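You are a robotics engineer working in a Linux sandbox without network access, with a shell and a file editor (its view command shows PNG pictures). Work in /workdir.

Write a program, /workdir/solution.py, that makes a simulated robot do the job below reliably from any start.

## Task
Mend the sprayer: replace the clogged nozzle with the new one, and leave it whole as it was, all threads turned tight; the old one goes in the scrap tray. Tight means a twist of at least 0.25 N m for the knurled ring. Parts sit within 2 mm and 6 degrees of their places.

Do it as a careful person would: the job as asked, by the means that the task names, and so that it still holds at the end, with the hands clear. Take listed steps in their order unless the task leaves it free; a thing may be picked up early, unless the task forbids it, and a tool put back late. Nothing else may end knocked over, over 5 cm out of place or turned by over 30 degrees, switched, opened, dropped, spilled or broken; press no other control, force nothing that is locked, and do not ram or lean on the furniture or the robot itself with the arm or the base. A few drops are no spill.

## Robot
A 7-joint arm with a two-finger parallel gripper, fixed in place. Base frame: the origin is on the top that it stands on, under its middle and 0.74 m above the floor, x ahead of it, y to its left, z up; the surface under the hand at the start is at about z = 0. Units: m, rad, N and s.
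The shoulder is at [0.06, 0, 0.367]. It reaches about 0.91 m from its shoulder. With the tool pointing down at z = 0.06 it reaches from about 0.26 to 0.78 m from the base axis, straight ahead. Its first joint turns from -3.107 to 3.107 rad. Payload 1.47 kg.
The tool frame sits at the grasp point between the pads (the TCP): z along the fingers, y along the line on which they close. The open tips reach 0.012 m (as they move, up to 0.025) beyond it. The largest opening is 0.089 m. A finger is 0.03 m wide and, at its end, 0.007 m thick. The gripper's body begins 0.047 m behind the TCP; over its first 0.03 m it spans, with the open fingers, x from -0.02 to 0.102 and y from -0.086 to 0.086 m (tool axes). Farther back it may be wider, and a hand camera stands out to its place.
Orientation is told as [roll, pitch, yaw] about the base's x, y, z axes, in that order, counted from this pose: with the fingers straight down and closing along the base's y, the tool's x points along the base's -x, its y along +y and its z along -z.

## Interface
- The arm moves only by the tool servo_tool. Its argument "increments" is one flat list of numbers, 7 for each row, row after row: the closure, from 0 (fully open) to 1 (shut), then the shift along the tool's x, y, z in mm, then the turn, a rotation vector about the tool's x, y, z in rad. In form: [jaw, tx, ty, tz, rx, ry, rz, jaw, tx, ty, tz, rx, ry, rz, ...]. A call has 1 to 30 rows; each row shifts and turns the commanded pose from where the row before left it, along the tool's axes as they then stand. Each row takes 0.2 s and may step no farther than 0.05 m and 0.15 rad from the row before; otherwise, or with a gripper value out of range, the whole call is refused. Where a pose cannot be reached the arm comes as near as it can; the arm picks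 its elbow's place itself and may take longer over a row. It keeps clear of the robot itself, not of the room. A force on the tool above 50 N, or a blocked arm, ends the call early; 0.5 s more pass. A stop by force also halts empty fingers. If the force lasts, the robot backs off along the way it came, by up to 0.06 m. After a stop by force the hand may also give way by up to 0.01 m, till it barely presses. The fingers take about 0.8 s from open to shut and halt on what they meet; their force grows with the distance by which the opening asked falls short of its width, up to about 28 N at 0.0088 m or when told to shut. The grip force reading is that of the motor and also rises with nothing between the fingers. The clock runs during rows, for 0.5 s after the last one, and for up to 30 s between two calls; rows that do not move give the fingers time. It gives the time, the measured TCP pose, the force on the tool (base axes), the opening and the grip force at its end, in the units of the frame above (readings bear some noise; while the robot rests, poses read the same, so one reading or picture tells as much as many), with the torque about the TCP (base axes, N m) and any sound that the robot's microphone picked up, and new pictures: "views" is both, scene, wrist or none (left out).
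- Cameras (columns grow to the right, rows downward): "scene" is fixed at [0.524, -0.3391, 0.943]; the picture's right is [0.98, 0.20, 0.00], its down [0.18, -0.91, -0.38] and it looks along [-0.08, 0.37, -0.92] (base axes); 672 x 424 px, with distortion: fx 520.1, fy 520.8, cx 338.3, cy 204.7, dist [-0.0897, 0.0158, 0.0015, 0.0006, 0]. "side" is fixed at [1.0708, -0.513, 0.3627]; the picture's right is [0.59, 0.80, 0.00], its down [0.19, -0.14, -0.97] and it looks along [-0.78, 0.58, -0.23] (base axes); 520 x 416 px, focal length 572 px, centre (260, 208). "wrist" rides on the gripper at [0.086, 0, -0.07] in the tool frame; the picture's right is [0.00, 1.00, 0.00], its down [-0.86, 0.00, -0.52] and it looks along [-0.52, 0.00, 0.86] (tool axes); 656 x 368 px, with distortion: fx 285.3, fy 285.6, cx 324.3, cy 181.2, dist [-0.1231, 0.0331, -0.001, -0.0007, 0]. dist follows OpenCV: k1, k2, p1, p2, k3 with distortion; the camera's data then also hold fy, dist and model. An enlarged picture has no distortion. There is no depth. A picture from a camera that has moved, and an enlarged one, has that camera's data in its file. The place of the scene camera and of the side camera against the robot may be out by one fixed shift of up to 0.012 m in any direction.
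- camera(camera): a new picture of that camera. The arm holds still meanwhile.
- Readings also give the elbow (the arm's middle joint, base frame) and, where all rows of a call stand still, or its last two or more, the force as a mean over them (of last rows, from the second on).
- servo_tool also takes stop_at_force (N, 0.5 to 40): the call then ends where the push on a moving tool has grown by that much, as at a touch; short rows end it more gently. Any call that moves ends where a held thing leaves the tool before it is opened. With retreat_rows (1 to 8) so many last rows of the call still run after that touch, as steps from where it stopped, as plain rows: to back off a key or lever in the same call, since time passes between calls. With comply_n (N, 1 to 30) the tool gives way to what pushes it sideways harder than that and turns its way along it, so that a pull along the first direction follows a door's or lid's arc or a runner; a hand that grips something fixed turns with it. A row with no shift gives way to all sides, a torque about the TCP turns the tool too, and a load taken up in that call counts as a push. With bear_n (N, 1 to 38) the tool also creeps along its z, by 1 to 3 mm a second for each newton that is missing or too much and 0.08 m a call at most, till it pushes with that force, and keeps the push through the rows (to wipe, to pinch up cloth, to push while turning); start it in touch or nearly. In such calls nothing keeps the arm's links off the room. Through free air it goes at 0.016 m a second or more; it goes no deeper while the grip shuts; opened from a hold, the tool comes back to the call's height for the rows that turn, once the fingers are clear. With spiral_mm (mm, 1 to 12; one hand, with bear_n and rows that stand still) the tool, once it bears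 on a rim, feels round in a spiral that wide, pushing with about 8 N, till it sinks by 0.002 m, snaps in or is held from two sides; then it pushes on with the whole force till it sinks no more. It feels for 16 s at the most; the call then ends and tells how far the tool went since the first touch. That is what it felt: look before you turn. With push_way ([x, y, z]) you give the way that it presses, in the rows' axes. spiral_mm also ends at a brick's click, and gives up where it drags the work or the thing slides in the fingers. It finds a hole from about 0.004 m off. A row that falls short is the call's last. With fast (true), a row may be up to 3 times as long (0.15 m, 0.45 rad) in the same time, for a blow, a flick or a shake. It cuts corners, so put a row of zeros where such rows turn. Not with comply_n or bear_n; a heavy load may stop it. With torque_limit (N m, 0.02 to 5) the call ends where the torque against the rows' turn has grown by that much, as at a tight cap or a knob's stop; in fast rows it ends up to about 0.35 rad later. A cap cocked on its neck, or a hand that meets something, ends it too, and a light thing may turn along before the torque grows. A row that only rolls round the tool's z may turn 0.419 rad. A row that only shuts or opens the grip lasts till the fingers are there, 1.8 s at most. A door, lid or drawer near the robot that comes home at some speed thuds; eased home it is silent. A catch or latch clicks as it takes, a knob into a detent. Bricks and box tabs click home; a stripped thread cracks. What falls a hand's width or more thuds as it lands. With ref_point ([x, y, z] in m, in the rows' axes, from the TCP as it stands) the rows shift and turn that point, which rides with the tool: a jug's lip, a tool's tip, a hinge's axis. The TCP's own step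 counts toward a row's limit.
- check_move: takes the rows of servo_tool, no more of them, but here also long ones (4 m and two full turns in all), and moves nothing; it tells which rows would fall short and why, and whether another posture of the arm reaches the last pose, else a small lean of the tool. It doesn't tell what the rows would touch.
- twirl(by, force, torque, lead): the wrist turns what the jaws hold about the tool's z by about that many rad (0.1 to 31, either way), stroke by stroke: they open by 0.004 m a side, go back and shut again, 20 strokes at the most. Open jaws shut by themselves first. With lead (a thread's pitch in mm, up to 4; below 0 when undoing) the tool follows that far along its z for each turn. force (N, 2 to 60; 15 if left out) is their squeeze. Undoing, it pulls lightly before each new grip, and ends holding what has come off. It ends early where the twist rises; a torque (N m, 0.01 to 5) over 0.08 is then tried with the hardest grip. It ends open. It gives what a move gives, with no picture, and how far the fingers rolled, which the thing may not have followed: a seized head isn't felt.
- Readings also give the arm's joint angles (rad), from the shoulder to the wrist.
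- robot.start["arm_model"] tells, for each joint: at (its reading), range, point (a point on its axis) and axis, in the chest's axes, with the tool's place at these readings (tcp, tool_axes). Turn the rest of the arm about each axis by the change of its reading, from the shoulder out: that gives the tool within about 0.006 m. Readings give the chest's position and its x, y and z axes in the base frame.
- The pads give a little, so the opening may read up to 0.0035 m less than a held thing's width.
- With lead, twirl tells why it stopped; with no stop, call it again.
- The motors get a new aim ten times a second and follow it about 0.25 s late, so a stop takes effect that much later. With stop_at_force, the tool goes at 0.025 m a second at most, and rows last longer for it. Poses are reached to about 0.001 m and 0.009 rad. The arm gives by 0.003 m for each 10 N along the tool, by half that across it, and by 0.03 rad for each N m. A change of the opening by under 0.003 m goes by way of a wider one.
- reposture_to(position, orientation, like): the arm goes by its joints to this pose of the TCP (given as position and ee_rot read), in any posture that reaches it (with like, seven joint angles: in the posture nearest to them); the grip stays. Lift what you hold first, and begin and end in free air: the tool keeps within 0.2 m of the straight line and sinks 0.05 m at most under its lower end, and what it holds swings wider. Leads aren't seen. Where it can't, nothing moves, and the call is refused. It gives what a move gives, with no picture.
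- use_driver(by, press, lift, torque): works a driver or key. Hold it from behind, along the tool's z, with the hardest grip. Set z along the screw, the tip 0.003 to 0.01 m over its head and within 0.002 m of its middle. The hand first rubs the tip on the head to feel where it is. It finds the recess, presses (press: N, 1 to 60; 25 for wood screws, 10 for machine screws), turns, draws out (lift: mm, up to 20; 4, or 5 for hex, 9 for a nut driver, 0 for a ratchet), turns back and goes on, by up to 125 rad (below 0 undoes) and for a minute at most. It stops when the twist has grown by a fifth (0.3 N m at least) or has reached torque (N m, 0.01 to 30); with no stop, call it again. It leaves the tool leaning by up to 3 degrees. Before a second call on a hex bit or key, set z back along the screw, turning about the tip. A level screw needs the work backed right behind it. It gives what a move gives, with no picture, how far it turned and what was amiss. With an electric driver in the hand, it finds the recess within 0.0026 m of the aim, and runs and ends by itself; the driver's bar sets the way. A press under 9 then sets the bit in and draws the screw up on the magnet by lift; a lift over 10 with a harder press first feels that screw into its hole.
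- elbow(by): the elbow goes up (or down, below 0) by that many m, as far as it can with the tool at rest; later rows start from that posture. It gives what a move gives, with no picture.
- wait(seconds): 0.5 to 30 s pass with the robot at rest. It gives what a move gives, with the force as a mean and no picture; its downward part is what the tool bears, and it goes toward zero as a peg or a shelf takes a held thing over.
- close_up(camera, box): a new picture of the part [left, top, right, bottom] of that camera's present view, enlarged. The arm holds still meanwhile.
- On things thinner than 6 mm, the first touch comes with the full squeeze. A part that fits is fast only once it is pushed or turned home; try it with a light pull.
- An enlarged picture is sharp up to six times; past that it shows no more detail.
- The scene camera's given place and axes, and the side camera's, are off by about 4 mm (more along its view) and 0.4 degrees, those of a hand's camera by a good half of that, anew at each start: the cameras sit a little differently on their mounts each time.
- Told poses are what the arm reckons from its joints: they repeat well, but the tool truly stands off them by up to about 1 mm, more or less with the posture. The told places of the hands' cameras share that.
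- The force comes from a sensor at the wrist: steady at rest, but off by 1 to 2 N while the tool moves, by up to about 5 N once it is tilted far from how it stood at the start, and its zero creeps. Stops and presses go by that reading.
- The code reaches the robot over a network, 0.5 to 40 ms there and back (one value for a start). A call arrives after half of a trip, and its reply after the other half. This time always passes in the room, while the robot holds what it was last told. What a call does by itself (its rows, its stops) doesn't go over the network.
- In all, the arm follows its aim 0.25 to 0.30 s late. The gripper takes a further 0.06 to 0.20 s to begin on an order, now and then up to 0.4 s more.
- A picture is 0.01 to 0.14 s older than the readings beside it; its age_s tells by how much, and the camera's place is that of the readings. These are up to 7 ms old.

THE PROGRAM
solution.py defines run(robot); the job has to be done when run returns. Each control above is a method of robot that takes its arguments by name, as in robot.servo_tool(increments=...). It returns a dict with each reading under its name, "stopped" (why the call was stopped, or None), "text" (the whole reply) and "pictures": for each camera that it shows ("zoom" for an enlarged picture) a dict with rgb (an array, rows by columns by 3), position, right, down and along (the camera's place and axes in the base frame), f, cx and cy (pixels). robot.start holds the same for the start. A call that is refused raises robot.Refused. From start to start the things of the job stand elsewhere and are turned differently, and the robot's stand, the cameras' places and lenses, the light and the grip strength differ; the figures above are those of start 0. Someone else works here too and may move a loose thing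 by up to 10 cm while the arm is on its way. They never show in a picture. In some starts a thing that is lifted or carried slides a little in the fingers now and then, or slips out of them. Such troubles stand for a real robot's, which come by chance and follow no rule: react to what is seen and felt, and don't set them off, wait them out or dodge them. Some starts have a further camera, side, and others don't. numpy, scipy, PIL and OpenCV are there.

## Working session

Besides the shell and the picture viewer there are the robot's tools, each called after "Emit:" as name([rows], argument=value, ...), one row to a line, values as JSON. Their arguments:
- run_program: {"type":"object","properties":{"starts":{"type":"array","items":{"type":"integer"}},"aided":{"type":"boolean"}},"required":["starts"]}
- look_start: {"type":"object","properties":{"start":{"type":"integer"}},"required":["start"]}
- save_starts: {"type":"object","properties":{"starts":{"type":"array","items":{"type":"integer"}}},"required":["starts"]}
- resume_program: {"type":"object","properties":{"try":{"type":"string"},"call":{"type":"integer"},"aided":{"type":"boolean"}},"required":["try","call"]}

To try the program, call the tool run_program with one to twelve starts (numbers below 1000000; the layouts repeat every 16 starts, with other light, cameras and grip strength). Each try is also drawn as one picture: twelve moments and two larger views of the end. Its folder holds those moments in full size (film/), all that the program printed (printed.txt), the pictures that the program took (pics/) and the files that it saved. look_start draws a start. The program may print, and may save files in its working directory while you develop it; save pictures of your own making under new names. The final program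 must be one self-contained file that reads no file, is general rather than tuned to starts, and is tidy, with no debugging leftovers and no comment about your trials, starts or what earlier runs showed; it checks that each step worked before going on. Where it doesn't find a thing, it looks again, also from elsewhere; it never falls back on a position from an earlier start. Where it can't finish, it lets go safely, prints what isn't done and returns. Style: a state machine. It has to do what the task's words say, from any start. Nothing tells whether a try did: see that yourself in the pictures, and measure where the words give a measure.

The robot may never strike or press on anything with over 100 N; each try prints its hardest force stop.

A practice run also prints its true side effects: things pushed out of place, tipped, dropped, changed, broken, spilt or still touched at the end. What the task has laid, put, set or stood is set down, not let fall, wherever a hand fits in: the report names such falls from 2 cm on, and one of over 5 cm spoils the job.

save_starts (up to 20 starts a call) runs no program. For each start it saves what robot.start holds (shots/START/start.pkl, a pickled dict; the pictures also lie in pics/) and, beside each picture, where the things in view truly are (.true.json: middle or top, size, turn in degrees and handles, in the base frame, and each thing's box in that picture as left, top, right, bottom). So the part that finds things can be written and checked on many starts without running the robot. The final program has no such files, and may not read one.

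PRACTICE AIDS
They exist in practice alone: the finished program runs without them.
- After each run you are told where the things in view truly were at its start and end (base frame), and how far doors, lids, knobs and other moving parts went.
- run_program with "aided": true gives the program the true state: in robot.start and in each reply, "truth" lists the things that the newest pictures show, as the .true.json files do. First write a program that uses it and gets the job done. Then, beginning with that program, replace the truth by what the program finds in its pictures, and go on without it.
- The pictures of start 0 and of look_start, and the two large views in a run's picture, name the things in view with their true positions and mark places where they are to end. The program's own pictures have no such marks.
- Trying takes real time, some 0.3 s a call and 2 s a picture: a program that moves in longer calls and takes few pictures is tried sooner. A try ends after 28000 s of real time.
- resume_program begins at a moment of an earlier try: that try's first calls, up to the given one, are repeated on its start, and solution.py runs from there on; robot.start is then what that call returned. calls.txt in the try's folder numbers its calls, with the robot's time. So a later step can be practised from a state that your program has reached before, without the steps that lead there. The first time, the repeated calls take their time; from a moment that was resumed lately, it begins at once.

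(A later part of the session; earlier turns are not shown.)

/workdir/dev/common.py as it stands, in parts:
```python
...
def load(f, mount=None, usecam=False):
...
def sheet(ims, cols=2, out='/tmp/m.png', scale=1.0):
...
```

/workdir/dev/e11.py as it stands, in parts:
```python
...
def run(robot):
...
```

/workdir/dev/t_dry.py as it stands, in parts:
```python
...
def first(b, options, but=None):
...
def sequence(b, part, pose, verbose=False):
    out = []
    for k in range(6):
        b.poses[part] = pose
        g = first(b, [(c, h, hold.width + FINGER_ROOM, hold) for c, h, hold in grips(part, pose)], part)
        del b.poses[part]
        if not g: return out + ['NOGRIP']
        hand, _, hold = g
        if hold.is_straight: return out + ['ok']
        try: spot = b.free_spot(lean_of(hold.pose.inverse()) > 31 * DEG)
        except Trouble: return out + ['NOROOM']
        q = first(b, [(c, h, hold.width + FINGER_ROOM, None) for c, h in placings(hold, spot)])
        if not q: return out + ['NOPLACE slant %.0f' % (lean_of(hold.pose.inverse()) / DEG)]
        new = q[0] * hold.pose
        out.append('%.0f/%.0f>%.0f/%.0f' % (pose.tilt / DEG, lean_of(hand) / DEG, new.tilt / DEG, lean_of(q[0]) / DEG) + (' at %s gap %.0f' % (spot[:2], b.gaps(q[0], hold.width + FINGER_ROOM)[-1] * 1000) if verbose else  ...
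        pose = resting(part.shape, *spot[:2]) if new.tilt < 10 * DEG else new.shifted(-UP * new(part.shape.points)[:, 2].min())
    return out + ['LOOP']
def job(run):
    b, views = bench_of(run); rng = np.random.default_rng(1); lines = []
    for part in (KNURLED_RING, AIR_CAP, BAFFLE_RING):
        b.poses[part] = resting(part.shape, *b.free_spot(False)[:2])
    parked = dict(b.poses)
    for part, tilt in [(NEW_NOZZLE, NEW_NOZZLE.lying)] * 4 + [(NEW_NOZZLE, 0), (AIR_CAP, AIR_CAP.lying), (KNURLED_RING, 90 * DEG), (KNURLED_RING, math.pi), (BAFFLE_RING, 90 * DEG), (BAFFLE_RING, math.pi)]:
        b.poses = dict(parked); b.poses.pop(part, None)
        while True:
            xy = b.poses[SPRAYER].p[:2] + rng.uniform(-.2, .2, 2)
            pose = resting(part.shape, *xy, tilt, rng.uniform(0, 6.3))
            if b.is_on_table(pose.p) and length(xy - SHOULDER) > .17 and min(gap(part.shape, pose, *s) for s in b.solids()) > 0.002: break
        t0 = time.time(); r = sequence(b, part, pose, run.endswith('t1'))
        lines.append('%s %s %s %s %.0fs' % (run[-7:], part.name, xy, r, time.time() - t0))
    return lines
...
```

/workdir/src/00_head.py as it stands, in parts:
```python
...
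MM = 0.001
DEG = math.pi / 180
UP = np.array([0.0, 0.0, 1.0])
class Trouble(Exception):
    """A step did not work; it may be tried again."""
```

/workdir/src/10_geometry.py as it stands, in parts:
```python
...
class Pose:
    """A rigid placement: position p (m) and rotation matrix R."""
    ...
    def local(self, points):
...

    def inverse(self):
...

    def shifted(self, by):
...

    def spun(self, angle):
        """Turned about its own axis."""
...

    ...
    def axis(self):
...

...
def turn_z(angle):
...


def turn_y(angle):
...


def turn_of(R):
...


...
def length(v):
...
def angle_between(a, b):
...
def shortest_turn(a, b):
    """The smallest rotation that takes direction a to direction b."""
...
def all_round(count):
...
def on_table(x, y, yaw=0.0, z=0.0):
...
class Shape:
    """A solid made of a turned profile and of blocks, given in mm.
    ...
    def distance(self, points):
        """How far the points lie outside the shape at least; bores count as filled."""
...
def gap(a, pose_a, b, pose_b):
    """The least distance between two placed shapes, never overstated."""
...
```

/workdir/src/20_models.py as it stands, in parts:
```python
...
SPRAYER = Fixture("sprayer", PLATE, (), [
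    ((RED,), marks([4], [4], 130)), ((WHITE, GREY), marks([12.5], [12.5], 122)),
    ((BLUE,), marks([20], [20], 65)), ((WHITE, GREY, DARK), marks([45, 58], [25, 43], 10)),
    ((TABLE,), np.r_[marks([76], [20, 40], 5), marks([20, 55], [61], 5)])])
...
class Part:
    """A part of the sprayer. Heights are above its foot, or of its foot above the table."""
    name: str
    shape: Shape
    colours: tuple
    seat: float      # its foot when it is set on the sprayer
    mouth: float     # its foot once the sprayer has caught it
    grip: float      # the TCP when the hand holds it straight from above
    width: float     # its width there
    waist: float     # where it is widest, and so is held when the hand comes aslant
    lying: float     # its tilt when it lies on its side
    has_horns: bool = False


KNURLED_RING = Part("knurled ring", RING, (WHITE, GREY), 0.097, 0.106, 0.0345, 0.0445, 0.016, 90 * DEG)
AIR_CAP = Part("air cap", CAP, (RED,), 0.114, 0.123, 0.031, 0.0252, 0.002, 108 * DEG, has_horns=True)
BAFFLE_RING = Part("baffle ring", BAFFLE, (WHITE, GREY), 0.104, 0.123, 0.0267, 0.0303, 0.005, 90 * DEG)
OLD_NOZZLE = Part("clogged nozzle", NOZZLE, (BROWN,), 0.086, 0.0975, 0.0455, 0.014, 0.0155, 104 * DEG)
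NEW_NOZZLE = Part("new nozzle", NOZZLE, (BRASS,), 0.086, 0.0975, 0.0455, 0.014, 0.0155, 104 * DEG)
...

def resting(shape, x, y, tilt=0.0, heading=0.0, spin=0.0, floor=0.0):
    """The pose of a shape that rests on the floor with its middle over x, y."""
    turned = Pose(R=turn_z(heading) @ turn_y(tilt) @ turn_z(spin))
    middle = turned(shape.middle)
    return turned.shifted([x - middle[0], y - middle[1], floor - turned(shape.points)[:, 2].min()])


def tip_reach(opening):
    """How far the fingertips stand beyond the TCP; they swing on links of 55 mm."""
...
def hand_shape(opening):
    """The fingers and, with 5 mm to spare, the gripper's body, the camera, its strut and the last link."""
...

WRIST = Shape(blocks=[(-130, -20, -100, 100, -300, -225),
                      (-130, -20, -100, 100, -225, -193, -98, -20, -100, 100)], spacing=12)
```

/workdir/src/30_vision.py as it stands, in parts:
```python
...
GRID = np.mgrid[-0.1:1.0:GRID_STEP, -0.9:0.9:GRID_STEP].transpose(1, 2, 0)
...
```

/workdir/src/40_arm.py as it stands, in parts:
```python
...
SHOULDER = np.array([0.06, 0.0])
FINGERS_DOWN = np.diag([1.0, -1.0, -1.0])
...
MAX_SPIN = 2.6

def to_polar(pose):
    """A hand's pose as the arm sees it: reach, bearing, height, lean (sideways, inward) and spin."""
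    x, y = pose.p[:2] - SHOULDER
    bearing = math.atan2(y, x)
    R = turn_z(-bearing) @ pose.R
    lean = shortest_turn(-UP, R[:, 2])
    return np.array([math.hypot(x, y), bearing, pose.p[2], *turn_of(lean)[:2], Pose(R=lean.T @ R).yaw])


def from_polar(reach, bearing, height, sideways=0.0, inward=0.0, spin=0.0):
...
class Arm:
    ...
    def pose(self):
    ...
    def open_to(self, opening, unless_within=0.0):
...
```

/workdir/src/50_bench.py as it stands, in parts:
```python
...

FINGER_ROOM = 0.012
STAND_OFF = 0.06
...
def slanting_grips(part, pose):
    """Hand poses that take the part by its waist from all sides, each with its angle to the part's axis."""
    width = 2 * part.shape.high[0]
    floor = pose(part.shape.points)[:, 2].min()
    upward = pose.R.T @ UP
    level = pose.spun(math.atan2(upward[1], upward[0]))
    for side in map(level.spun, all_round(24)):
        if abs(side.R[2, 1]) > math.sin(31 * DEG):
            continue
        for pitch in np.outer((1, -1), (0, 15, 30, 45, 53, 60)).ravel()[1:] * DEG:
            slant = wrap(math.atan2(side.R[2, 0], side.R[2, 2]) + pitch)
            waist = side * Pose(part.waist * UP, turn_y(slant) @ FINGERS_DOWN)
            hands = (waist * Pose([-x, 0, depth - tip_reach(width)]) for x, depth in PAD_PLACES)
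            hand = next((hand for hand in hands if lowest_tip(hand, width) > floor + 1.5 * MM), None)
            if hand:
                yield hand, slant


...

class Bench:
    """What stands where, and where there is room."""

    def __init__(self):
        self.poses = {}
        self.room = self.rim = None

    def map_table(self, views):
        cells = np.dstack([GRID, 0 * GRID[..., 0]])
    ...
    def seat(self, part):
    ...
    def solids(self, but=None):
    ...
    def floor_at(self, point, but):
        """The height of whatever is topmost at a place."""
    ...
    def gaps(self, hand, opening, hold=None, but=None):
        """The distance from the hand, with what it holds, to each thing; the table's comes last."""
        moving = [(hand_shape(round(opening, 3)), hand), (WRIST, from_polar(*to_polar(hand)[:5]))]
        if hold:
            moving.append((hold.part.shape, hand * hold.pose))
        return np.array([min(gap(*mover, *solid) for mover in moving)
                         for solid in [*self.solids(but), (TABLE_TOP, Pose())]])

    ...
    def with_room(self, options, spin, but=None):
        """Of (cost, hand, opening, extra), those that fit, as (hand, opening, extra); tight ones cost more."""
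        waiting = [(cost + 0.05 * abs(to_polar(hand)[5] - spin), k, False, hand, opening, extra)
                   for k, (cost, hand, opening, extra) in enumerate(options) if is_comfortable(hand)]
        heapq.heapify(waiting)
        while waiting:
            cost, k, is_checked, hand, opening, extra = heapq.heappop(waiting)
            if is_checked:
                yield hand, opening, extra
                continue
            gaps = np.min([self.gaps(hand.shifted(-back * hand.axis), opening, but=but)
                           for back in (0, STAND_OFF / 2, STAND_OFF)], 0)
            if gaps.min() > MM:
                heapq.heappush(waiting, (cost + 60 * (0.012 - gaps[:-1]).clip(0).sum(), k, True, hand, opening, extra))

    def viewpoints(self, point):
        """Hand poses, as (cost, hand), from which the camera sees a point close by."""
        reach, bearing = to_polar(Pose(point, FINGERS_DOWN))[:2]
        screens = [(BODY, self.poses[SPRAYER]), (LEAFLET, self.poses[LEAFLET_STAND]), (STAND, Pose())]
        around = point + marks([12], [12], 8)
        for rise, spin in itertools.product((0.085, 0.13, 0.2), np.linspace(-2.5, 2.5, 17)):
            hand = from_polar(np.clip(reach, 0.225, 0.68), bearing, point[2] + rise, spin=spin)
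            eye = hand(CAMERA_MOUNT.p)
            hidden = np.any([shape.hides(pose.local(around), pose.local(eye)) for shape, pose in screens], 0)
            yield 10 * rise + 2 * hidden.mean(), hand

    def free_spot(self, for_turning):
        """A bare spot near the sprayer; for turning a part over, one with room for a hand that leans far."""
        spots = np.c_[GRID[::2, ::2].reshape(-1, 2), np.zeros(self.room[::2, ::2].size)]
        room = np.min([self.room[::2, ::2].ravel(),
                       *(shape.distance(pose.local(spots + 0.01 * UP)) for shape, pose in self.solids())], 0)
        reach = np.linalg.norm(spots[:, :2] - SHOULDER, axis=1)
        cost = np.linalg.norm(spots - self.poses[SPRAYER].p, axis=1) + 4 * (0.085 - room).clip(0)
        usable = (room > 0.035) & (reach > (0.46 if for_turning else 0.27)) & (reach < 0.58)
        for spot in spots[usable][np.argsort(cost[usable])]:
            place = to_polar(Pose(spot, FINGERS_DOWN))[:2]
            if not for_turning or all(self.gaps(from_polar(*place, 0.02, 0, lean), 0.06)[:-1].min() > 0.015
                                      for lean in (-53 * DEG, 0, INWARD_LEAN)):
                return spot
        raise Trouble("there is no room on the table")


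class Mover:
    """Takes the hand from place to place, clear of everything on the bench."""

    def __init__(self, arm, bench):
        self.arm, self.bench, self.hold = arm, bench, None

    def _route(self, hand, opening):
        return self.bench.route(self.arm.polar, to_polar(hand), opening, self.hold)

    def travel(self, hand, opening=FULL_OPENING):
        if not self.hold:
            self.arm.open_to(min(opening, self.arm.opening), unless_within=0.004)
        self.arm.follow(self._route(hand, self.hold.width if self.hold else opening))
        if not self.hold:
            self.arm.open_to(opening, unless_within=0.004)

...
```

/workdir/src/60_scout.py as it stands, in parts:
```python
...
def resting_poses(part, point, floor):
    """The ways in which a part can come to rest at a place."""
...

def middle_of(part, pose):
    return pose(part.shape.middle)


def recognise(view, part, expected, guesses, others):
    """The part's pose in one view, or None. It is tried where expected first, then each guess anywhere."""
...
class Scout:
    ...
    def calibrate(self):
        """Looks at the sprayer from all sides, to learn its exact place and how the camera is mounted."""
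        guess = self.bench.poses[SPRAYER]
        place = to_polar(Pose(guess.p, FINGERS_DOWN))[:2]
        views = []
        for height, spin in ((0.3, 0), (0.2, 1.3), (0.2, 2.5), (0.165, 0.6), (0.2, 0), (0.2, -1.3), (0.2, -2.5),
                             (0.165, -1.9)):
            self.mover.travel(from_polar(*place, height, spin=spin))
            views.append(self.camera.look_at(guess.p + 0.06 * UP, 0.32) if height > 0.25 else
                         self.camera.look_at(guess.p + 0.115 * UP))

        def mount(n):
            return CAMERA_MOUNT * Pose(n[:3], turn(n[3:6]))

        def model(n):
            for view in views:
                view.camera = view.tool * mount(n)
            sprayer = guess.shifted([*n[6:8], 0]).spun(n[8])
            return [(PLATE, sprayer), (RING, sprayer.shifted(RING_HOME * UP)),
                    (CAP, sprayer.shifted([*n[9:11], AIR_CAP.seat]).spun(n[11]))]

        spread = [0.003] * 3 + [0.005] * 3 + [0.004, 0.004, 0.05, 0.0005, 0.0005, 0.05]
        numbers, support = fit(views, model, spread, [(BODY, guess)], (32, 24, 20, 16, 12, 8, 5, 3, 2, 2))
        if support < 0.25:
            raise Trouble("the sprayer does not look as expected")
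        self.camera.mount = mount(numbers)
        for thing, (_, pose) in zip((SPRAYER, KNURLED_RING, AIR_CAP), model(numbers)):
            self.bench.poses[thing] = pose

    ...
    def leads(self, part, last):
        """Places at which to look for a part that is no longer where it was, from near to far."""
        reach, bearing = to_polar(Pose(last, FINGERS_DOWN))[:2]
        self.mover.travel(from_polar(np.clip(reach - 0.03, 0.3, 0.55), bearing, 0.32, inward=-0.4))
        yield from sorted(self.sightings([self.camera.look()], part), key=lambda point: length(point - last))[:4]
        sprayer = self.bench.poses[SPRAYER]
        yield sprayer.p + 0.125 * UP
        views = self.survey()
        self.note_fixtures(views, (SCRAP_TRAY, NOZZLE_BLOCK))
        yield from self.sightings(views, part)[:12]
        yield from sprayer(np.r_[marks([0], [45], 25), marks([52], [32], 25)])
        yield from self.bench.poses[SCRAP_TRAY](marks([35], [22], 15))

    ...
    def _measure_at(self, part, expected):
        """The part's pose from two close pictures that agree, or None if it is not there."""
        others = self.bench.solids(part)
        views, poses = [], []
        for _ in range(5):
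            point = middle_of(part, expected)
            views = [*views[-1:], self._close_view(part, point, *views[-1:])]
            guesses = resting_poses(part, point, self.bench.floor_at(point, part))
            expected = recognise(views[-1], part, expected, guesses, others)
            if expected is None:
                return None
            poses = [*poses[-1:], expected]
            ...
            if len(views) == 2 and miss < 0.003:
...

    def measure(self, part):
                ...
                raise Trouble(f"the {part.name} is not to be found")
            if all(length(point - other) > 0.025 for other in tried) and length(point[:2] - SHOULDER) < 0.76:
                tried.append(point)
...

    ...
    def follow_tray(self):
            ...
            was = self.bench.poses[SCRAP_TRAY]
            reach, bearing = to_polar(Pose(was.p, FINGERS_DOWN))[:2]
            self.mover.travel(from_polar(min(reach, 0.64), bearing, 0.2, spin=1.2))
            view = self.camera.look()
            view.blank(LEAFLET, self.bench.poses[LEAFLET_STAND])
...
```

```bash
cd /workdir; grep -E '^@|short' runs/017_start1/log.txt | cut -c1-190
```

```text
@ r 0.30 way   90 lean  60 [ 0.64 -0.85 -1.97  2.55  0.08  0.89 -2.2 ] elbow [-0.02 -0.24  0.54] wrist in tool [ 0.045 -0.062 -0.247] fore [ 0.74  0.13 -0.66] camz 0.87
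@ r 0.30 way   90 lean -42 [ 0.12  0.08 -0.36  2.63 -0.81  0.96 -0.51] elbow [0.06 0.04 0.66] wrist in tool [-0.067 -0.037 -0.247] fore [ 0.57  0.23 -0.79] camz -0.67
@ r 0.30 way  -90 lean  60 [-0.39  0.32  0.31  2.48 -0.94  1.33  2.88] elbow [0.13 0.05 0.63] wrist in tool [ 0.074  0.019 -0.247] fore [ 0.42  0.36 -0.83] camz 0.87
@ r 0.30 way  -90 lean -42 [-0.51  0.08 -0.55  2.63  0.87  1.01  0.46] elbow [ 0.07 -0.02  0.66] wrist in tool [-0.068  0.033 -0.247] fore [ 0.55 -0.28 -0.79] camz -0.67
@ r 0.30 way   60 lean  60 [ 0.25 -0.96 -1.87  2.91  0.1   0.39 -2.05] elbow [-0.12 -0.23  0.52] wrist in tool [ 0.035 -0.068 -0.247] fore [ 0.74  0.26 -0.62] camz 0.86
@ r 0.30 way   60 lean -42 [-0.03  0.22 -0.3   2.42 -0.45  1.12 -0.42] elbow [0.1  0.05 0.64] wrist in tool [-0.07  -0.03  -0.247] fore [ 0.65  0.17 -0.74] camz -0.67
@ r 0.30 way  -60 lean  60 [-0.73  0.15  0.7   2.79 -1.38  1.18  2.9 ] elbow [0.09 0.03 0.65] wrist in tool [ 0.074  0.019 -0.247] fore [ 0.31  0.33 -0.89] camz 0.86
@ r 0.30 way  -60 lean -42 [-0.63  0.24 -0.34  2.4   0.58  1.19  0.3 ] elbow [ 0.12 -0.02  0.64] wrist in tool [-0.073  0.022 -0.246] fore [ 0.62 -0.26 -0.74] camz -0.67
@ r 0.30 way  130 lean  60 [-0.55  0.58 -0.48  2.09  0.61  1.62 -3.06] elbow [ 0.2  -0.    0.59] wrist in tool [ 0.076 -0.006 -0.246] fore [ 0.59 -0.38 -0.71] camz 0.87
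@ r 0.30 way  130 lean -42 [-0.6  -0.18  0.27  2.93 -1.48  0.63 -0.59] elbow [-0.    0.01  0.66] wrist in tool [-0.063 -0.043 -0.247] fore [ 0.55  0.14 -0.82] camz -0.67
@ r 0.30 way -130 lean  60 [-0.75  0.58  0.48  2.09 -0.61  1.62  3.06] elbow [0.2  0.   0.59] wrist in tool [ 0.075  0.006 -0.247] fore [ 0.59  0.38 -0.71] camz 0.87
@ r 0.30 way -130 lean -42 [-0.65 -0.18 -0.32  2.93  1.47  0.62  0.59] elbow [-0.   -0.02  0.66] wrist in tool [-0.063  0.043 -0.247] fore [ 0.55 -0.13 -0.82] camz -0.67
@ r 0.42 way   90 lean  60 [-1.33  0.53  0.26  2.13  0.86  1.22 -2.62] elbow [ 0.16 -0.11  0.59] wrist in tool [ 0.066 -0.038 -0.247] fore [ 0.63 -0.2  -0.75] camz 0.86
@ r 0.42 way   90 lean -42 [-0.37  0.34  0.04  2.25 -0.86  1.02 -0.62] elbow [0.14 0.04 0.63] wrist in tool [-0.062 -0.044 -0.247] fore [ 0.66  0.22 -0.72] camz -0.67
@ r 0.42 way  -90 lean  60 [-0.08  0.53 -0.15  2.12 -0.89  1.25  2.63] elbow [0.17 0.1  0.59] wrist in tool [ 0.066  0.037 -0.247] fore [ 0.62  0.23 -0.75] camz 0.86
@ r 0.42 way  -90 lean -42 [-0.98  0.34  0.02  2.25  0.84  1.01  0.64] elbow [ 0.14 -0.05  0.63] wrist in tool [-0.061  0.045 -0.247] fore [ 0.67 -0.21 -0.72] camz -0.67
@ r 0.42 way   60 lean  60 [-1.28  0.33  0.21  2.46  1.42  0.99 -2.72] elbow [ 0.12 -0.08  0.63] wrist in tool [ 0.069 -0.031 -0.247] fore [ 0.52 -0.18 -0.84] camz 0.86
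@ r 0.42 way   60 lean -42 [-0.4   0.51  0.01  1.96 -0.52  1.29 -0.48] elbow [0.18 0.05 0.6 ] wrist in tool [-0.067 -0.035 -0.247] fore [ 0.76  0.2  -0.62] camz -0.67
@ r 0.42 way  -60 lean  60 [-0.16  0.32 -0.06  2.47 -1.45  1.03  2.73] elbow [0.13 0.06 0.63] wrist in tool [ 0.07   0.031 -0.247] fore [ 0.5   0.21 -0.84] camz 0.86
@ r 0.42 way  -60 lean -42 [-0.96  0.51  0.06  1.96  0.49  1.27  0.5 ] elbow [ 0.18 -0.05  0.6 ] wrist in tool [-0.067  0.037 -0.247] fore [ 0.76 -0.18 -0.62] camz -0.67
@ r 0.42 way  130 lean  60 [-1.16  0.82  0.28  1.62  0.35  1.62 -2.64] elbow [ 0.22 -0.11  0.53] wrist in tool [ 0.067 -0.036 -0.247] fore [ 0.81 -0.15 -0.57] camz 0.86
@ r 0.42 way  130 lean -42 [-0.49  0.15  0.04  2.56 -1.53  0.63 -0.69] elbow [0.09 0.02 0.65] wrist in tool [-0.058 -0.048 -0.247] fore [ 0.6   0.13 -0.79] camz -0.67
@ r 0.42 way -130 lean  60 [-0.18  0.81 -0.23  1.6  -0.38  1.65  2.66] elbow [0.23 0.1  0.53] wrist in tool [ 0.068  0.035 -0.247] fore [ 0.81  0.16 -0.57] camz 0.87
@ r 0.42 way -130 lean -42 [-0.82  0.14 -0.03  2.56  1.52  0.63  0.69] elbow [ 0.09 -0.02  0.65] wrist in tool [-0.059  0.049 -0.247] fore [ 0.6  -0.13 -0.79] camz -0.67
@ r 0.56 way   90 lean  60 [-1.62  1.07  0.84  1.61  0.3   1.09 -2.08] elbow [ 0.19 -0.2   0.48] wrist in tool [ 0.038 -0.066 -0.247] fore [ 0.87  0.02 -0.49] camz 0.87
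@ r 0.56 way   90 lean -42 [-0.49  0.69  0.11  1.68 -0.86  1.18 -0.81] elbow [0.22 0.04 0.56] wrist in tool [-0.053 -0.055 -0.247] fore [ 0.8   0.24 -0.54] camz -0.67
@ r 0.56 way  -90 lean  60 [ 0.1   0.92 -0.54  1.59 -0.6   1.18  2.25] elbow [0.21 0.16 0.51] wrist in tool [ 0.048  0.059 -0.247] fore [ 0.83  0.09 -0.55] camz 0.86
@ r 0.56 way  -90 lean -42 [-1.02  0.69  0.15  1.7   0.71  1.09  0.88] elbow [ 0.21 -0.07  0.56] wrist in tool [-0.049  0.059 -0.247] fore [ 0.82 -0.16 -0.55] camz -0.67
@ r 0.56 way   60 lean  60 [-1.93  1.08  1.1   2.11  0.41  0.37 -1.97] elbow [ 0.12 -0.25  0.48] wrist in tool [ 0.029 -0.07  -0.247] fore [ 0.79  0.31 -0.53] camz 0.87
@ r 0.56 way   60 lean -42 [-0.47  0.94  0.05  1.22 -0.55  1.55 -0.64] elbow [0.26 0.05 0.5 ] wrist in tool [-0.061 -0.046 -0.247] fore [ 0.91  0.21 -0.35] camz -0.67
@ r 0.56 way  -60 lean  60 [ 0.35  0.78 -0.79  2.04 -1.03  0.61  2.35] elbow [0.16 0.18 0.55] wrist in tool [ 0.053  0.053 -0.247] fore [ 0.75 -0.11 -0.65] camz 0.87
@ r 0.56 way  -60 lean -42 [-0.96  0.93  0.13  1.24  0.43  1.5   0.71] elbow [ 0.26 -0.07  0.5 ] wrist in tool [-0.057  0.05  -0.247] fore [ 0.91 -0.17 -0.37] camz -0.67
      #134 short row 2 (row 2: the arm is stretched; short by 0.002 m and 0.105 rad; no clear posture reaches the last pose from here; it does with the tool turned by 
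@ r 0.56 way  130 lean  60 cannot
@ r 0.56 way  130 lean -42 [-0.61  0.47  0.12  2.09 -1.4   0.66 -0.95] elbow [0.18 0.01 0.6 ] wrist in tool [-0.045 -0.062 -0.246] fore [ 0.71  0.14 -0.69] camz -0.67
      #142 short row 2 (row 2: the arm is stretched; short by 0.002 m and 0.087 rad; no clear posture reaches the last pose from here; it does with the tool turned by 
@ r 0.56 way -130 lean  60 cannot
@ r 0.56 way -130 lean -42 [-0.98  0.47  0.2   2.1   1.29  0.55  0.96] elbow [ 0.17 -0.05  0.6 ] wrist in tool [-0.043  0.063 -0.247] fore [ 0.72 -0.04 -0.69] camz -0.67
```

```bash
cd /workdir; grep -E 'pic v0(2[5-9]|30|44|45)' runs/014_start10/log.txt; sed -n '/#105 /,/== look clogged/p' runs/014_start10/log.txt | cut -c1-170; python3 - <<'EOF'
exec(open('dev/common.py').read())
ims=[load('runs/014_start10/v%03d.pkl'%k).rgb.astype(np.uint8) for k in (25,27,29,31)]
sheet(ims)
EOF
```

```text
      #87 pic v025 look baffle ring
      #90 pic v026 look baffle ring
      #99 pic v027 grip baffle ring
      #104 pic v028 carry baffle ring
      #111 pic v029 look baffle ring
      #114 pic v030 look baffle ring
      #178 pic v044 look baffle ring
      #181 pic v045 look baffle ring
      #105 servo14 {'stop_at_force': 5} t273 p[0.4609, 0.0003, 0.0567] r[0.002, -0.001, -3.14] F[-0.5, 0.1, -0.6] T0.0 op 0.0/20.3 j7 0.73  stopped in row 10: the held th
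! #105 put_down baffle ring: Trouble('the part slipped out of the fingers')
Trouble in put_down: the part slipped out of the fingers.
== recover baffle ring set aside call 105
      #106 servo3  t274 p[0.4608, 0.0, 0.0566] r[0.002, -0.001, -3.14] F[-0.3, -0.2, -0.3] T-0.01 op 0.0121/0.0 j7 0.73   
      #107 servo4  t276 p[0.4613, 0.0002, 0.1169] r[0.003, -0.001, -3.14] F[-0.2, -0.2, -0.4] T-0.01 op 0.0121/0.1 j7 0.56   
== look baffle ring set aside call 107
      #109 servo3  t277 p[0.4608, -0.0002, 0.0897] r[0.002, -0.001, -3.14] F[-0.2, -0.2, -0.3] T-0.01 op 0.0121/0.0 j7 0.63   
      #110 servo3  t279 p[0.4607, -0.0003, 0.0897] r[0.002, -0.001, -3.14] F[-0.1, -0.3, -0.4] T-0.01 op 0.0599/0.0 j7 0.63   
      #111 pic v029 look baffle ring
   recognise baffle ring sup 0.82 col 0.86 tilt 1 0.0s
      #113 servo11  t282 p[0.461, 0.001, 0.0899] r[0.0, 0.002, -1.887] F[0.0, -0.3, -0.5] T0.0 op 0.0599/0.0 j7 -0.49   
      #114 pic v030 look baffle ring
   recognise baffle ring sup 0.83 col 0.86 tilt 1 0.1s
   measured baffle ring [460.8   1.2   0.2] tilt 0.0 yaw 0.0 err [-0.1  0.2  0.2] true 28.0 0
== look clogged nozzle put in the scrap tray call 114
```

View /tmp/m.png

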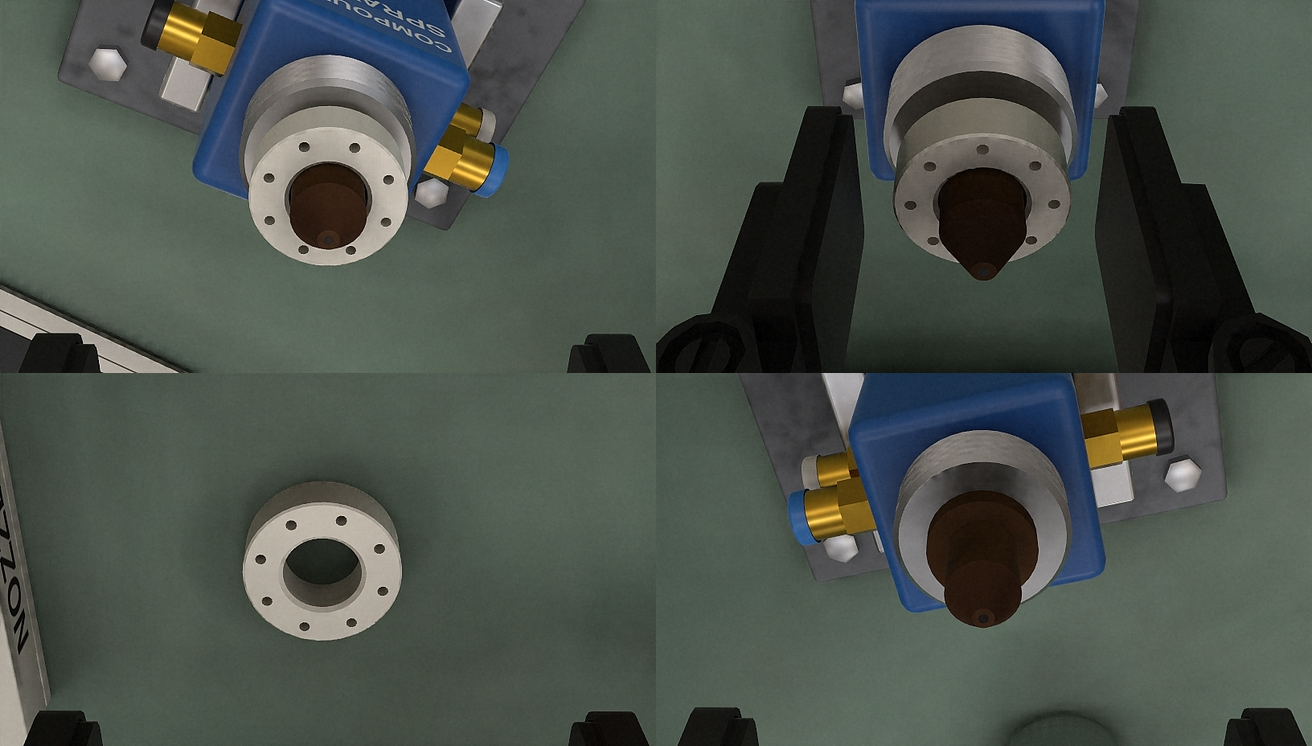

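```bash
cd /workdir; python3 - <<'EOF'
p='src/50_bench.py'; s=open(p).read()
a=s.index('FINGER_ROOM = '); b=s.index('class Bench:')
new='''FINGER_ROOM, TIGHT_ROOM = 0.012, 0.006
STAND_OFF = 0.06
MAX_LEAN, CAMERA_LOW_LEAN = 60 * DEG, 42 * DEG
FOREARM = np.array([0.64, 0.0, -0.77])
NEAREST_WRIST = 0.138
# Where a slanting hand may take a part on its pads: (from their middle, from their tips), best first.
PAD_PLACES = MM * np.array([(0, 8), (0, 5), (-5, 5), (5, 5), (-7, 5), (7, 5), (-9, 4), (9, 4)])


@dataclass
class Hold:
    """A part between the fingers: its pose in the hand's frame, and how wide it is there."""
    part: Part
    pose: Pose
    width: float
    is_straight: bool


def lean_of(hand):
    return angle_between(hand.axis, -UP)


def forearm_in(hand):
    """The way that the forearm points, in the hand's frame; it comes steeply down from the elbow."""
    return hand.R.T @ turn_z(bearing_of(hand.p)) @ FOREARM


def wrist_of(hand):
    """The hand's frame without the turn of the last joint."""
    x, y, _ = forearm_in(hand)
    return hand.spun(math.atan2(y, x))


def is_comfortable(hand):
    """The hand takes neither elbow nor wrist to a stop, and does not lean far the way the forearm points."""
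    x, y, z = forearm_in(hand)
    return (lean_of(hand) < (MAX_LEAN + DEG if z < 0.79 else 31 * DEG)
            and max(abs(math.atan2(y, x)), abs(to_polar(hand)[5])) < MAX_SPIN
            and length(wrist_of(hand)(WRIST_CENTRE)[:2] - SHOULDER) > NEAREST_WRIST)


def lowest_tip(hand, opening):
    corners = [(x, y, tip_reach(opening)) for x in (-0.015, 0.015) for y in (-opening / 2 - 0.007, opening / 2 + 0.007)]
    return hand(corners)[:, 2].min()


def set_downs(hold):
    """The tilts from which a held part comes to rest, each with the hand's pose for a part at the origin."""
    part, fingers = hold.part, hold.pose.R[2]
    tilts = (0, part.rocks / 2, part.rocks, part.lying, part.lying + 0.3, math.pi)
    for tilt, side in itertools.product(tilts, (0, math.pi)):
        hand = resting(part.shape, 0, 0, tilt, spin=side - math.atan2(fingers[1], fingers[0])) * hold.pose.inverse()
        hand = hand.shifted(UP * max(0, 2 * MM - lowest_tip(hand, hold.width)))
        if lean_of(hand) < MAX_LEAN and hand(hand_shape(round(hold.width, 3)).points)[:, 2].min() > 1.5 * MM:
            yield tilt, hand


def placings(hold, spot):
    """Ways to set a held part down at a spot, as (cost, hand). Upright is cheapest, except for scrap.

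    A part that cannot be stood up yet is laid so that a hand pointing along the spot's x takes it by its top.
    """
    is_scrap = hold.part is OLD_NOZZLE
    for tilt, hand in set_downs(hold):
        for heading in all_round(24) if is_scrap or not hold.part.rocks < tilt < math.pi else [math.pi]:
            yield lean_of(hand) + (0 if is_scrap else 3 * tilt), spot.spun(heading) * hand


def slanting_grips(part, pose):
    """Hand poses that take the part by its waist, from all sides."""
    width = 2 * part.shape.high[0]
    floor = pose(part.shape.points)[:, 2].min()
    upward = pose.R.T @ UP
    level = pose.spun(math.atan2(upward[1], upward[0]))
    for side in map(level.spun, all_round(24)):
        if abs(side.R[2, 1]) > math.sin(31 * DEG):
            continue
        for pitch in np.arange(-4, 5) / 4 * MAX_LEAN:
            slant = math.atan2(-side.R[2, 0], side.R[2, 2]) * -1 + pitch
            waist = side * Pose(part.waist * UP, turn_y(slant) @ FINGERS_DOWN)
            hands = (waist * Pose([-x, 0, depth - tip_reach(width)]) for x, depth in PAD_PLACES)
            hand = next((hand for hand in hands if lowest_tip(hand, width) > floor + 1.5 * MM), None)
            if hand and is_comfortable(hand):
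                yield hand


def straight_grips(part, pose):
    """Ways to take a part from right above, as (cost, hand, hold)."""
    for angle in all_round(24):
        hand = pose.spun(angle) * Pose(part.grip * UP, FINGERS_DOWN)
        yield 0.0, hand, Hold(part, hand.inverse() * pose, part.width, True)


def grips(part, pose):
    """Ways to take a part, as (cost, hand, hold). The nearer to upright it can be set down, the cheaper."""
    if pose.tilt < 25 * DEG:
        yield from straight_grips(part, pose)
    for hand in slanting_grips(part, pose):
        hold = Hold(part, hand.inverse() * pose, 2 * part.shape.high[0], False)
        tilt, _ = next(set_downs(hold), (2 * math.pi, None))
        yield 1 + 0.5 * lean_of(hand) + (0 if part is OLD_NOZZLE else 2 * tilt), hand, hold


'''.replace("math.atan2(-side.R[2, 0], side.R[2, 2]) * -1 + pitch","math.atan2(side.R[2, 0], side.R[2, 2]) + pitch")
s=s[:a]+new+s[b:]
s=s.replace("(WRIST, from_polar(*to_polar(hand)[:5]))","(WRIST, wrist_of(hand))")
s=s.replace('''        waiting = [(cost + 0.05 * abs(to_polar(hand)[5] - spin), k, False, hand, opening, extra)
''','''        def winding(to):
            return 0.05 * abs(to - spin) + 0.2 * max(0, abs(to) - 1.7)

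        waiting = [(cost + winding(to_polar(hand)[5]), k, False, hand, opening, extra)
''')
a=s.index('    def free_spot('); b=s.index('class Mover:')
s=s[:a]+'''    def free_spot(self, for_turning):
        """A bare spot near the sprayer; for turning a part over, with room for a hand to swing along its x."""
        spots = np.c_[GRID[::2, ::2].reshape(-1, 2), np.zeros(self.room[::2, ::2].size)]
        room = np.min([self.room[::2, ::2].ravel(),
                       *(shape.distance(pose.local(spots + 0.01 * UP)) for shape, pose in self.solids())], 0)
        reach = np.linalg.norm(spots[:, :2] - SHOULDER, axis=1)
        cost = np.linalg.norm(spots - self.poses[SPRAYER].p, axis=1) + 4 * (0.085 - room).clip(0)
        usable = (room > 0.035) & (reach > (0.36 if for_turning else 0.27)) & (reach < 0.56)
        swing = [Pose(0.012 * UP, turn_y(lean) @ FINGERS_DOWN) * Pose(-0.018 * UP)
                 for lean in (-MAX_LEAN, 0, CAMERA_LOW_LEAN)] if for_turning else []
        for point, way in itertools.product(spots[usable][np.argsort(cost[usable])], (1.57, -1.57, 1.2, -1.2)):
            spot = on_table(*point[:2], bearing_of(point) + way)
            if all(is_comfortable(spot * hand) and self.gaps(spot * hand, 0.06)[:-1].min() > 0.025 for hand in swing):
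                return spot
        raise Trouble("there is no room on the table")


'''+s[b:]
s=s.replace("        reach, bearing = to_polar(Pose(point, FINGERS_DOWN))[:2]\n        screens","        reach, bearing = reach_of(point), bearing_of(point)\n        screens")
open(p,'w').write(s)

p='src/40_arm.py'; s=open(p).read()
s=s.replace('''def to_polar(pose):
    """A hand's pose as the arm sees it: reach, bearing, height, lean (sideways, inward) and spin."""
    x, y = pose.p[:2] - SHOULDER
    bearing = math.atan2(y, x)
    R = turn_z(-bearing) @ pose.R
    lean = shortest_turn(-UP, R[:, 2])
    return np.array([math.hypot(x, y), bearing, pose.p[2], *turn_of(lean)[:2], Pose(R=lean.T @ R).yaw])
''','''def reach_of(point):
    return length(point[:2] - SHOULDER)


def bearing_of(point):
    x, y = point[:2] - SHOULDER
    return math.atan2(y, x)


def to_polar(pose):
    """A hand's pose as the arm sees it: reach, bearing, height, lean (sideways, inward) and spin."""
    R = turn_z(-bearing_of(pose.p)) @ pose.R
    lean = shortest_turn(-UP, R[:, 2])
    return np.array([reach_of(pose.p), bearing_of(pose.p), pose.p[2], *turn_of(lean)[:2], Pose(R=lean.T @ R).yaw])
''')
open(p,'w').write(s)
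p='src/50_bench.py'; s=open(p).read()
s=s.replace("length(wrist_of(hand)(WRIST_CENTRE)[:2] - SHOULDER) > NEAREST_WRIST","reach_of(wrist_of(hand)(WRIST_CENTRE)) > NEAREST_WRIST")
open(p,'w').write(s)

p='src/60_scout.py'; s=open(p).read()
s=s.replace("place = to_polar(Pose(guess.p, FINGERS_DOWN))[:2]","place = max(reach_of(guess.p), 0.225), bearing_of(guess.p)")
s=s.replace('''        reach, bearing = to_polar(Pose(last, FINGERS_DOWN))[:2]
        self.mover.travel(from_polar(np.clip(reach - 0.03, 0.3, 0.55), bearing, 0.32, inward=-0.4))
''','''        self.mover.travel(from_polar(np.clip(reach_of(last) - 0.03, 0.33, 0.55), bearing_of(last), 0.32, inward=-0.4))
''')
s=s.replace('''            reach, bearing = to_polar(Pose(was.p, FINGERS_DOWN))[:2]
            self.mover.travel(from_polar(min(reach, 0.64), bearing, 0.2, spin=1.2))
''','''            self.mover.travel(from_polar(min(reach_of(was.p), 0.64), bearing_of(was.p), 0.2, spin=1.2))
''')
s=s.replace("length(point[:2] - SHOULDER) < 0.76","reach_of(point) < 0.76")
open(p,'w').write(s)

p='src/20_models.py'; s=open(p).read()
s=s.replace('''    lying: float     # its tilt when it lies on its side
''','''    rocks: float     # a tilt from which it safely rocks back onto its foot
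    lying: float     # its tilt when it lies on its side
''')
s=s.replace("0.016, 90 * DEG)","0.016, 20 * DEG, 90 * DEG)").replace("0.002, 108 * DEG,","0.002, 24 * DEG, 108 * DEG,").replace("0.005, 90 * DEG)","0.005, 24 * DEG, 90 * DEG)").replace("0.0155, 104 * DEG)","0.0155, 10 * DEG, 104 * DEG)")
a=s.index('WRIST = Shape')
s=s[:a]+'''WRIST = Shape(blocks=[(-130, -20, -100, 100, -300, -195)], spacing=12)
WRIST_CENTRE = (-0.076, 0, -0.247)
'''
open(p,'w').write(s)

p='dev/t_dry.py'; s=open(p).read()
s=s.replace("spot[:2]","spot.p[:2]").replace("b.free_spot(False)[:2]","b.free_spot(False).p[:2]")
s=s.replace("[(c, h, hold.width + FINGER_ROOM, hold) for c, h, hold in grips(part, pose)]","[(c + extra, h, hold.width + room, hold) for c, h, hold in grips(part, pose) for room, extra in ((FINGER_ROOM, 0), (TIGHT_ROOM, 1))]")
s=s.replace("new.tilt < 10 * DEG else new.shifted(-UP * new(part.shape.points)[:, 2].min())","new.tilt < 30 * DEG else resting(part.shape, *spot.p[:2], part.lying if new.tilt < 2.6 else math.pi, math.atan2(new.axis[1], new.axis[0]))")
s=s.replace(", (BAFFLE_RING, math.pi)]",", (AIR_CAP, math.pi)]").replace("default_rng(1)","default_rng(int(run.split('t')[-1]))")
s=s.replace("lines.append('%s %s %s %s %.0fs' % (run[-7:], part.name, xy, r, time.time() - t0))","lines.append('%s %s %s %s %.0fs' % (run[-3:], part.name[:4], xy, ' '.join(r), time.time() - t0) + (' near %.0f mm' % (1000 * min(gap(part.shape, pose, *s) for s in b.solids(part))) if r[-1] != 'ok' else ''))")
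open(p,'w').write(s)
EOF
OMP_NUM_THREADS=1 OPENBLAS_NUM_THREADS=1 timeout 550 python3 dev/t_dry.py
```

```text
rt1 new  [0.33 0.26] 104/15>104/15 at [ 0.4  -0.18] gap 3 104/60>5/39 at [ 0.4  -0.18] gap 2 ok 1s
rt1 new  [0.5 0. ] NOGRIP 0s near 8 mm
rt1 new  [0.26 0.19] 104/0>104/0 at [ 0.4  -0.18] gap 4 104/60>5/39 at [ 0.4  -0.18] gap 2 ok 1s
rt1 new  [ 0.23 -0.06] 104/15>104/15 at [ 0.4  -0.18] gap 3 104/60>5/39 at [ 0.4  -0.18] gap 2 ok 1s
rt1 new  [0.43 0.12] ok 0s
rt1 air  [ 0.36 -0.02] NOGRIP 0s near 12 mm
rt1 knur [0.18 0.2 ] 90/30>90/0 at [ 0.4  -0.14] gap 19 90/60>0/30 at [ 0.34 -0.06] gap 4 ok 1s
rt1 knur [ 0.44 -0.05] 180/60>90/30 at [ 0.4  -0.14] gap 9 90/60>0/30 at [ 0.34 -0.06] gap 4 ok 1s
rt1 baff [0.47 0.23] 90/30>12/48 at [ 0.4  -0.18] gap 3 ok 1s
rt1 air  [ 0.23 -0.12] 180/15>108/57 at [ 0.4  -0.18] gap 3 108/60>12/36 at [ 0.4  -0.18] gap 3 ok 1s
t10 new  [ 0.5  -0.09] 104/0>104/0 104/60>5/39 ok 1s
t10 new  [0.51 0.16] 104/15>104/15 104/60>5/39 ok 1s
t10 new  [0.35 0.13] 104/0>104/0 104/60>5/39 ok 1s
t10 new  [ 0.5  -0.12] 104/60>5/39 ok 1s
t10 new  [ 0.46 -0.05] ok 0s
t10 air  [ 0.33 -0.04] 108/21>108/16 108/60>12/36 ok 1s
t10 knur [ 0.36 -0.07] 90/21>20/55 ok 1s
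t10 knur [ 0.26 -0.11] 180/60>90/30 90/60>0/30 ok 1s
t10 baff [ 0.38 -0.13] 90/33>12/48 ok 1s
t10 air  [ 0.46 -0.04] 180/15>108/57 108/60>12/36 ok 1s
t11 new  [ 0.13 -0.16] NOGRIP 0s near 9 mm
t11 new  [ 0.15 -0.17] 104/15>104/15 104/60>5/39 ok 1s
t11 new  [ 0.39 -0.11] 104/15>104/15 104/60>5/39 ok 1s
t11 new  [ 0.31 -0.11] NOGRIP 0s near 14 mm
t11 new  [ 0.39 -0.14] ok 0s
t11 air  [ 0.21 -0.21] 108/47>24/40 ok 0s
t11 knur [ 0.4 -0.2] 90/30>10/50 ok 0s
t11 knur [ 0.25 -0.19] 180/60>90/30 90/60>0/30 ok 1s
t11 baff [ 0.16 -0.22] 90/0>90/0 90/60>0/30 ok 0s
t11 air  [ 0.41 -0.03] 180/15>108/57 108/60>12/36 ok 1s
t15 new  [0.35 0.2 ] 104/0>104/0 104/60>5/39 ok 1s
t15 new  [0.36 0.02] 104/15>104/0 104/60>5/39 ok 1s
t15 new  [0.46 0.19] 104/45>104/45 104/60>5/39 ok 1s
t15 new  [0.43 0.03] NOGRIP 0s near 4 mm
t15 new  [0.44 0.06] ok 0s
t15 air  [0.38 0.19] 108/47>24/40 ok 0s
t15 knur [ 0.31 -0.02] 90/30>10/50 ok 0s
t15 knur [0.18 0.15] 180/15>107/58 90/60>0/30 ok 1s
t15 baff [ 0.43 -0.09] 90/30>12/48 ok 0s
t15 air  [ 0.21 -0.11] 180/15>108/57 108/60>12/36 ok 1s
rt2 new  [ 0.33 -0.05] 104/0>104/0 104/60>5/39 ok 1s
rt2 new  [0.26 0.07] 104/15>104/15 104/60>5/39 ok 1s
rt2 new  [ 0.3  -0.15] 104/0>104/0 104/60>5/39 ok 1s
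rt2 new  [0.4 0.1] NOGRIP 0s near 3 mm
rt2 new  [ 0.38 -0.1 ] ok 0s
rt2 air  [ 0.5  -0.13] 108/30>24/54 ok 1s
rt2 knur [0.55 0.03] 90/33>10/50 ok 1s
rt2 knur [ 0.26 -0.16] 180/60>90/30 90/60>0/30 ok 1s
rt2 baff [ 0.53 -0.01] 90/33>12/48 ok 0s
rt2 air  [ 0.29 -0.1 ] 180/15>108/57 108/60>12/36 ok 1s
rt4 new  [0.65 0.08] 104/15>104/0 104/60>5/39 ok 0s
rt4 new  [0.31 0.12] 104/15>104/15 104/60>5/39 ok 0s
rt4 new  [ 0.59 -0.05] 104/0>104/0 104/60>5/39 ok 0s
rt4 new  [0.49 0.24] 104/15>104/15 104/60>5/39 ok 0s
rt4 new  [0.45 0.19] ok 0s
rt4 air  [0.34 0.12] 108/60>12/36 ok 0s
rt4 knur [ 0.51 -0.02] 90/33>10/50 ok 0s
rt4 knur [0.36 0.15] 180/15>107/58 90/60>0/30 ok 1s
rt4 baff [0.35 0.06] 90/33>12/48 ok 0s
rt4 air  [ 0.34 -0.03] 180/15>108/57 108/60>12/36 ok 0s
rt5 new  [0.44 0.25] 104/0>104/0 104/60>5/39 ok 1s
rt5 new  [ 0.24 -0.05] 104/15>104/15 104/60>5/39 ok 1s
rt5 new  [ 0.29 -0.05] 104/0>104/0 104/60>5/39 ok 1s
rt5 new  [ 0.39 -0.05] NOGRIP 0s near 8 mm
rt5 new  [0.23 0.28] ok 0s
rt5 air  [0.39 0.28] 108/15>108/15 108/60>12/36 ok 1s
rt5 knur [ 0.41 -0.07] 90/0>90/0 90/60>0/30 ok 1s
rt5 knur [0.3  0.01] 180/60>90/30 90/60>0/30 ok 1s
rt5 baff [0.45 0.06] 90/15>24/51 ok 1s
rt5 air  [0.4  0.11] 180/15>108/57 108/60>12/36 ok 1s
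rt8 new  [ 0.27 -0.28] 104/0>104/0 104/60>5/39 ok 1s
rt8 new  [ 0.16 -0.3 ] NOGRIP 0s near 7 mm
rt8 new  [ 0.25 -0.27] 104/0>104/0 104/60>5/39 ok 1s
rt8 new  [ 0.32 -0.11] NOGRIP 0s near 8 mm
rt8 new  [ 0.14 -0.22] ok 0s
rt8 air  [ 0.09 -0.3 ] 108/47>24/40 ok 0s
rt8 knur [ 0.33 -0.28] 90/21>20/55 ok 0s
rt8 knur [ 0.21 -0.33] 180/60>90/30 90/60>0/30 ok 1s
rt8 baff [ 0.27 -0.09] 90/21>24/51 ok 0s
rt8 air  [ 0.28 -0.07] 180/15>108/57 108/60>12/36 ok 0s
rt0 new  [ 0.38 -0.07] 104/30>104/30 104/60>5/39 ok 1s
rt0 new  [0.37 0.12] 104/15>104/15 104/60>5/39 ok 1s
rt0 new  [0.5  0.15] 104/15>104/0 104/60>5/39 ok 1s
rt0 new  [ 0.47 -0.16] 104/60>5/39 ok 0s
rt0 new  [0.19 0.17] ok 0s
rt0 air  [ 0.24 -0.  ] 108/28>108/3 108/60>12/36 ok 1s
rt0 knur [ 0.48 -0.08] 90/45>10/35 ok 0s
rt0 knur [0.22 0.18] 180/30>107/43 90/60>0/30 ok 1s
rt0 baff [ 0.26 -0.11] 90/0>90/0 90/60>0/30 ok 0s
rt0 air  [ 0.44 -0.08] 180/15>108/57 108/60>12/36 ok 1s
```

```bash
cd /workdir; python3 - <<'EOF'
p='src/50_bench.py'; s=open(p).read()
s=s.replace('''def grips(part, pose):
''','''def pinches(part, pose):
    """Ways to take a part across any width, for when it lies hard by something else."""
    for angle, x in itertools.product(all_round(12), (0, -8 * MM, 8 * MM)):
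        hand = Pose(middle_of(part, pose), turn_z(angle) @ FINGERS_DOWN)
        points = hand.local(pose(part.shape.points))
        (_, left, _), (_, right, floor) = points.min(0), points.max(0)
        hand = hand * Pose([x, (left + right) / 2, floor - 2 * MM - tip_reach(0.018)])
        yield 8 + 50 * abs(x), hand, Hold(part, hand.inverse() * pose, right - left, False)


def grips(part, pose):
''')
s=s.replace('''(0 if part is OLD_NOZZLE else 2 * tilt), hand, hold
''','''(0 if part is OLD_NOZZLE else 2 * tilt), hand, hold
    yield from pinches(part, pose)
''')
s=s.replace("self.arm.open_to(opening, unless_within=0.004)","self.arm.open_to(opening, unless_within=0.002)")
open(p,'w').write(s)
p='src/60_scout.py'; s=open(p).read()
s=s.replace('''def middle_of(part, pose):
    return pose(part.shape.middle)


''','')
s=s.replace('''            guesses = resting_poses(part, point, self.bench.floor_at(point, part))
''','''            guesses = resting_poses(part, point, self.bench.floor_at(point, part))
            if length((point - seat.p)[:2]) < 0.06:
                guesses.append(seat)
''').replace('''        others = self.bench.solids(part)
        views, poses = [], []
''','''        others, seat = self.bench.solids(part), self.bench.seat(part)
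        views, poses = [], []
''')
open(p,'w').write(s)
p='src/20_models.py'; s=open(p).read()
s=s.replace('''def resting(shape''','''def middle_of(part, pose):
    return pose(part.shape.middle)


def resting(shape''')
open(p,'w').write(s)
EOF
sed -i "s/+ (' near/+ (' PINCH' if '104\/0>' in r[0] and 0 else '') + (' near/" dev/t_dry.py
OMP_NUM_THREADS=1 OPENBLAS_NUM_THREADS=1 timeout 550 python3 dev/t_dry.py | grep -v ' ok '
```

```text
t11 new  [ 0.13 -0.16] NOGRIP 0s near 9 mm
t15 new  [0.43 0.03] NOPLACE slant 104 1s near 4 mm
rt2 new  [0.4 0.1] NOGRIP 1s near 3 mm
rt8 new  [ 0.16 -0.3 ] NOPLACE slant 104 0s near 7 mm
```

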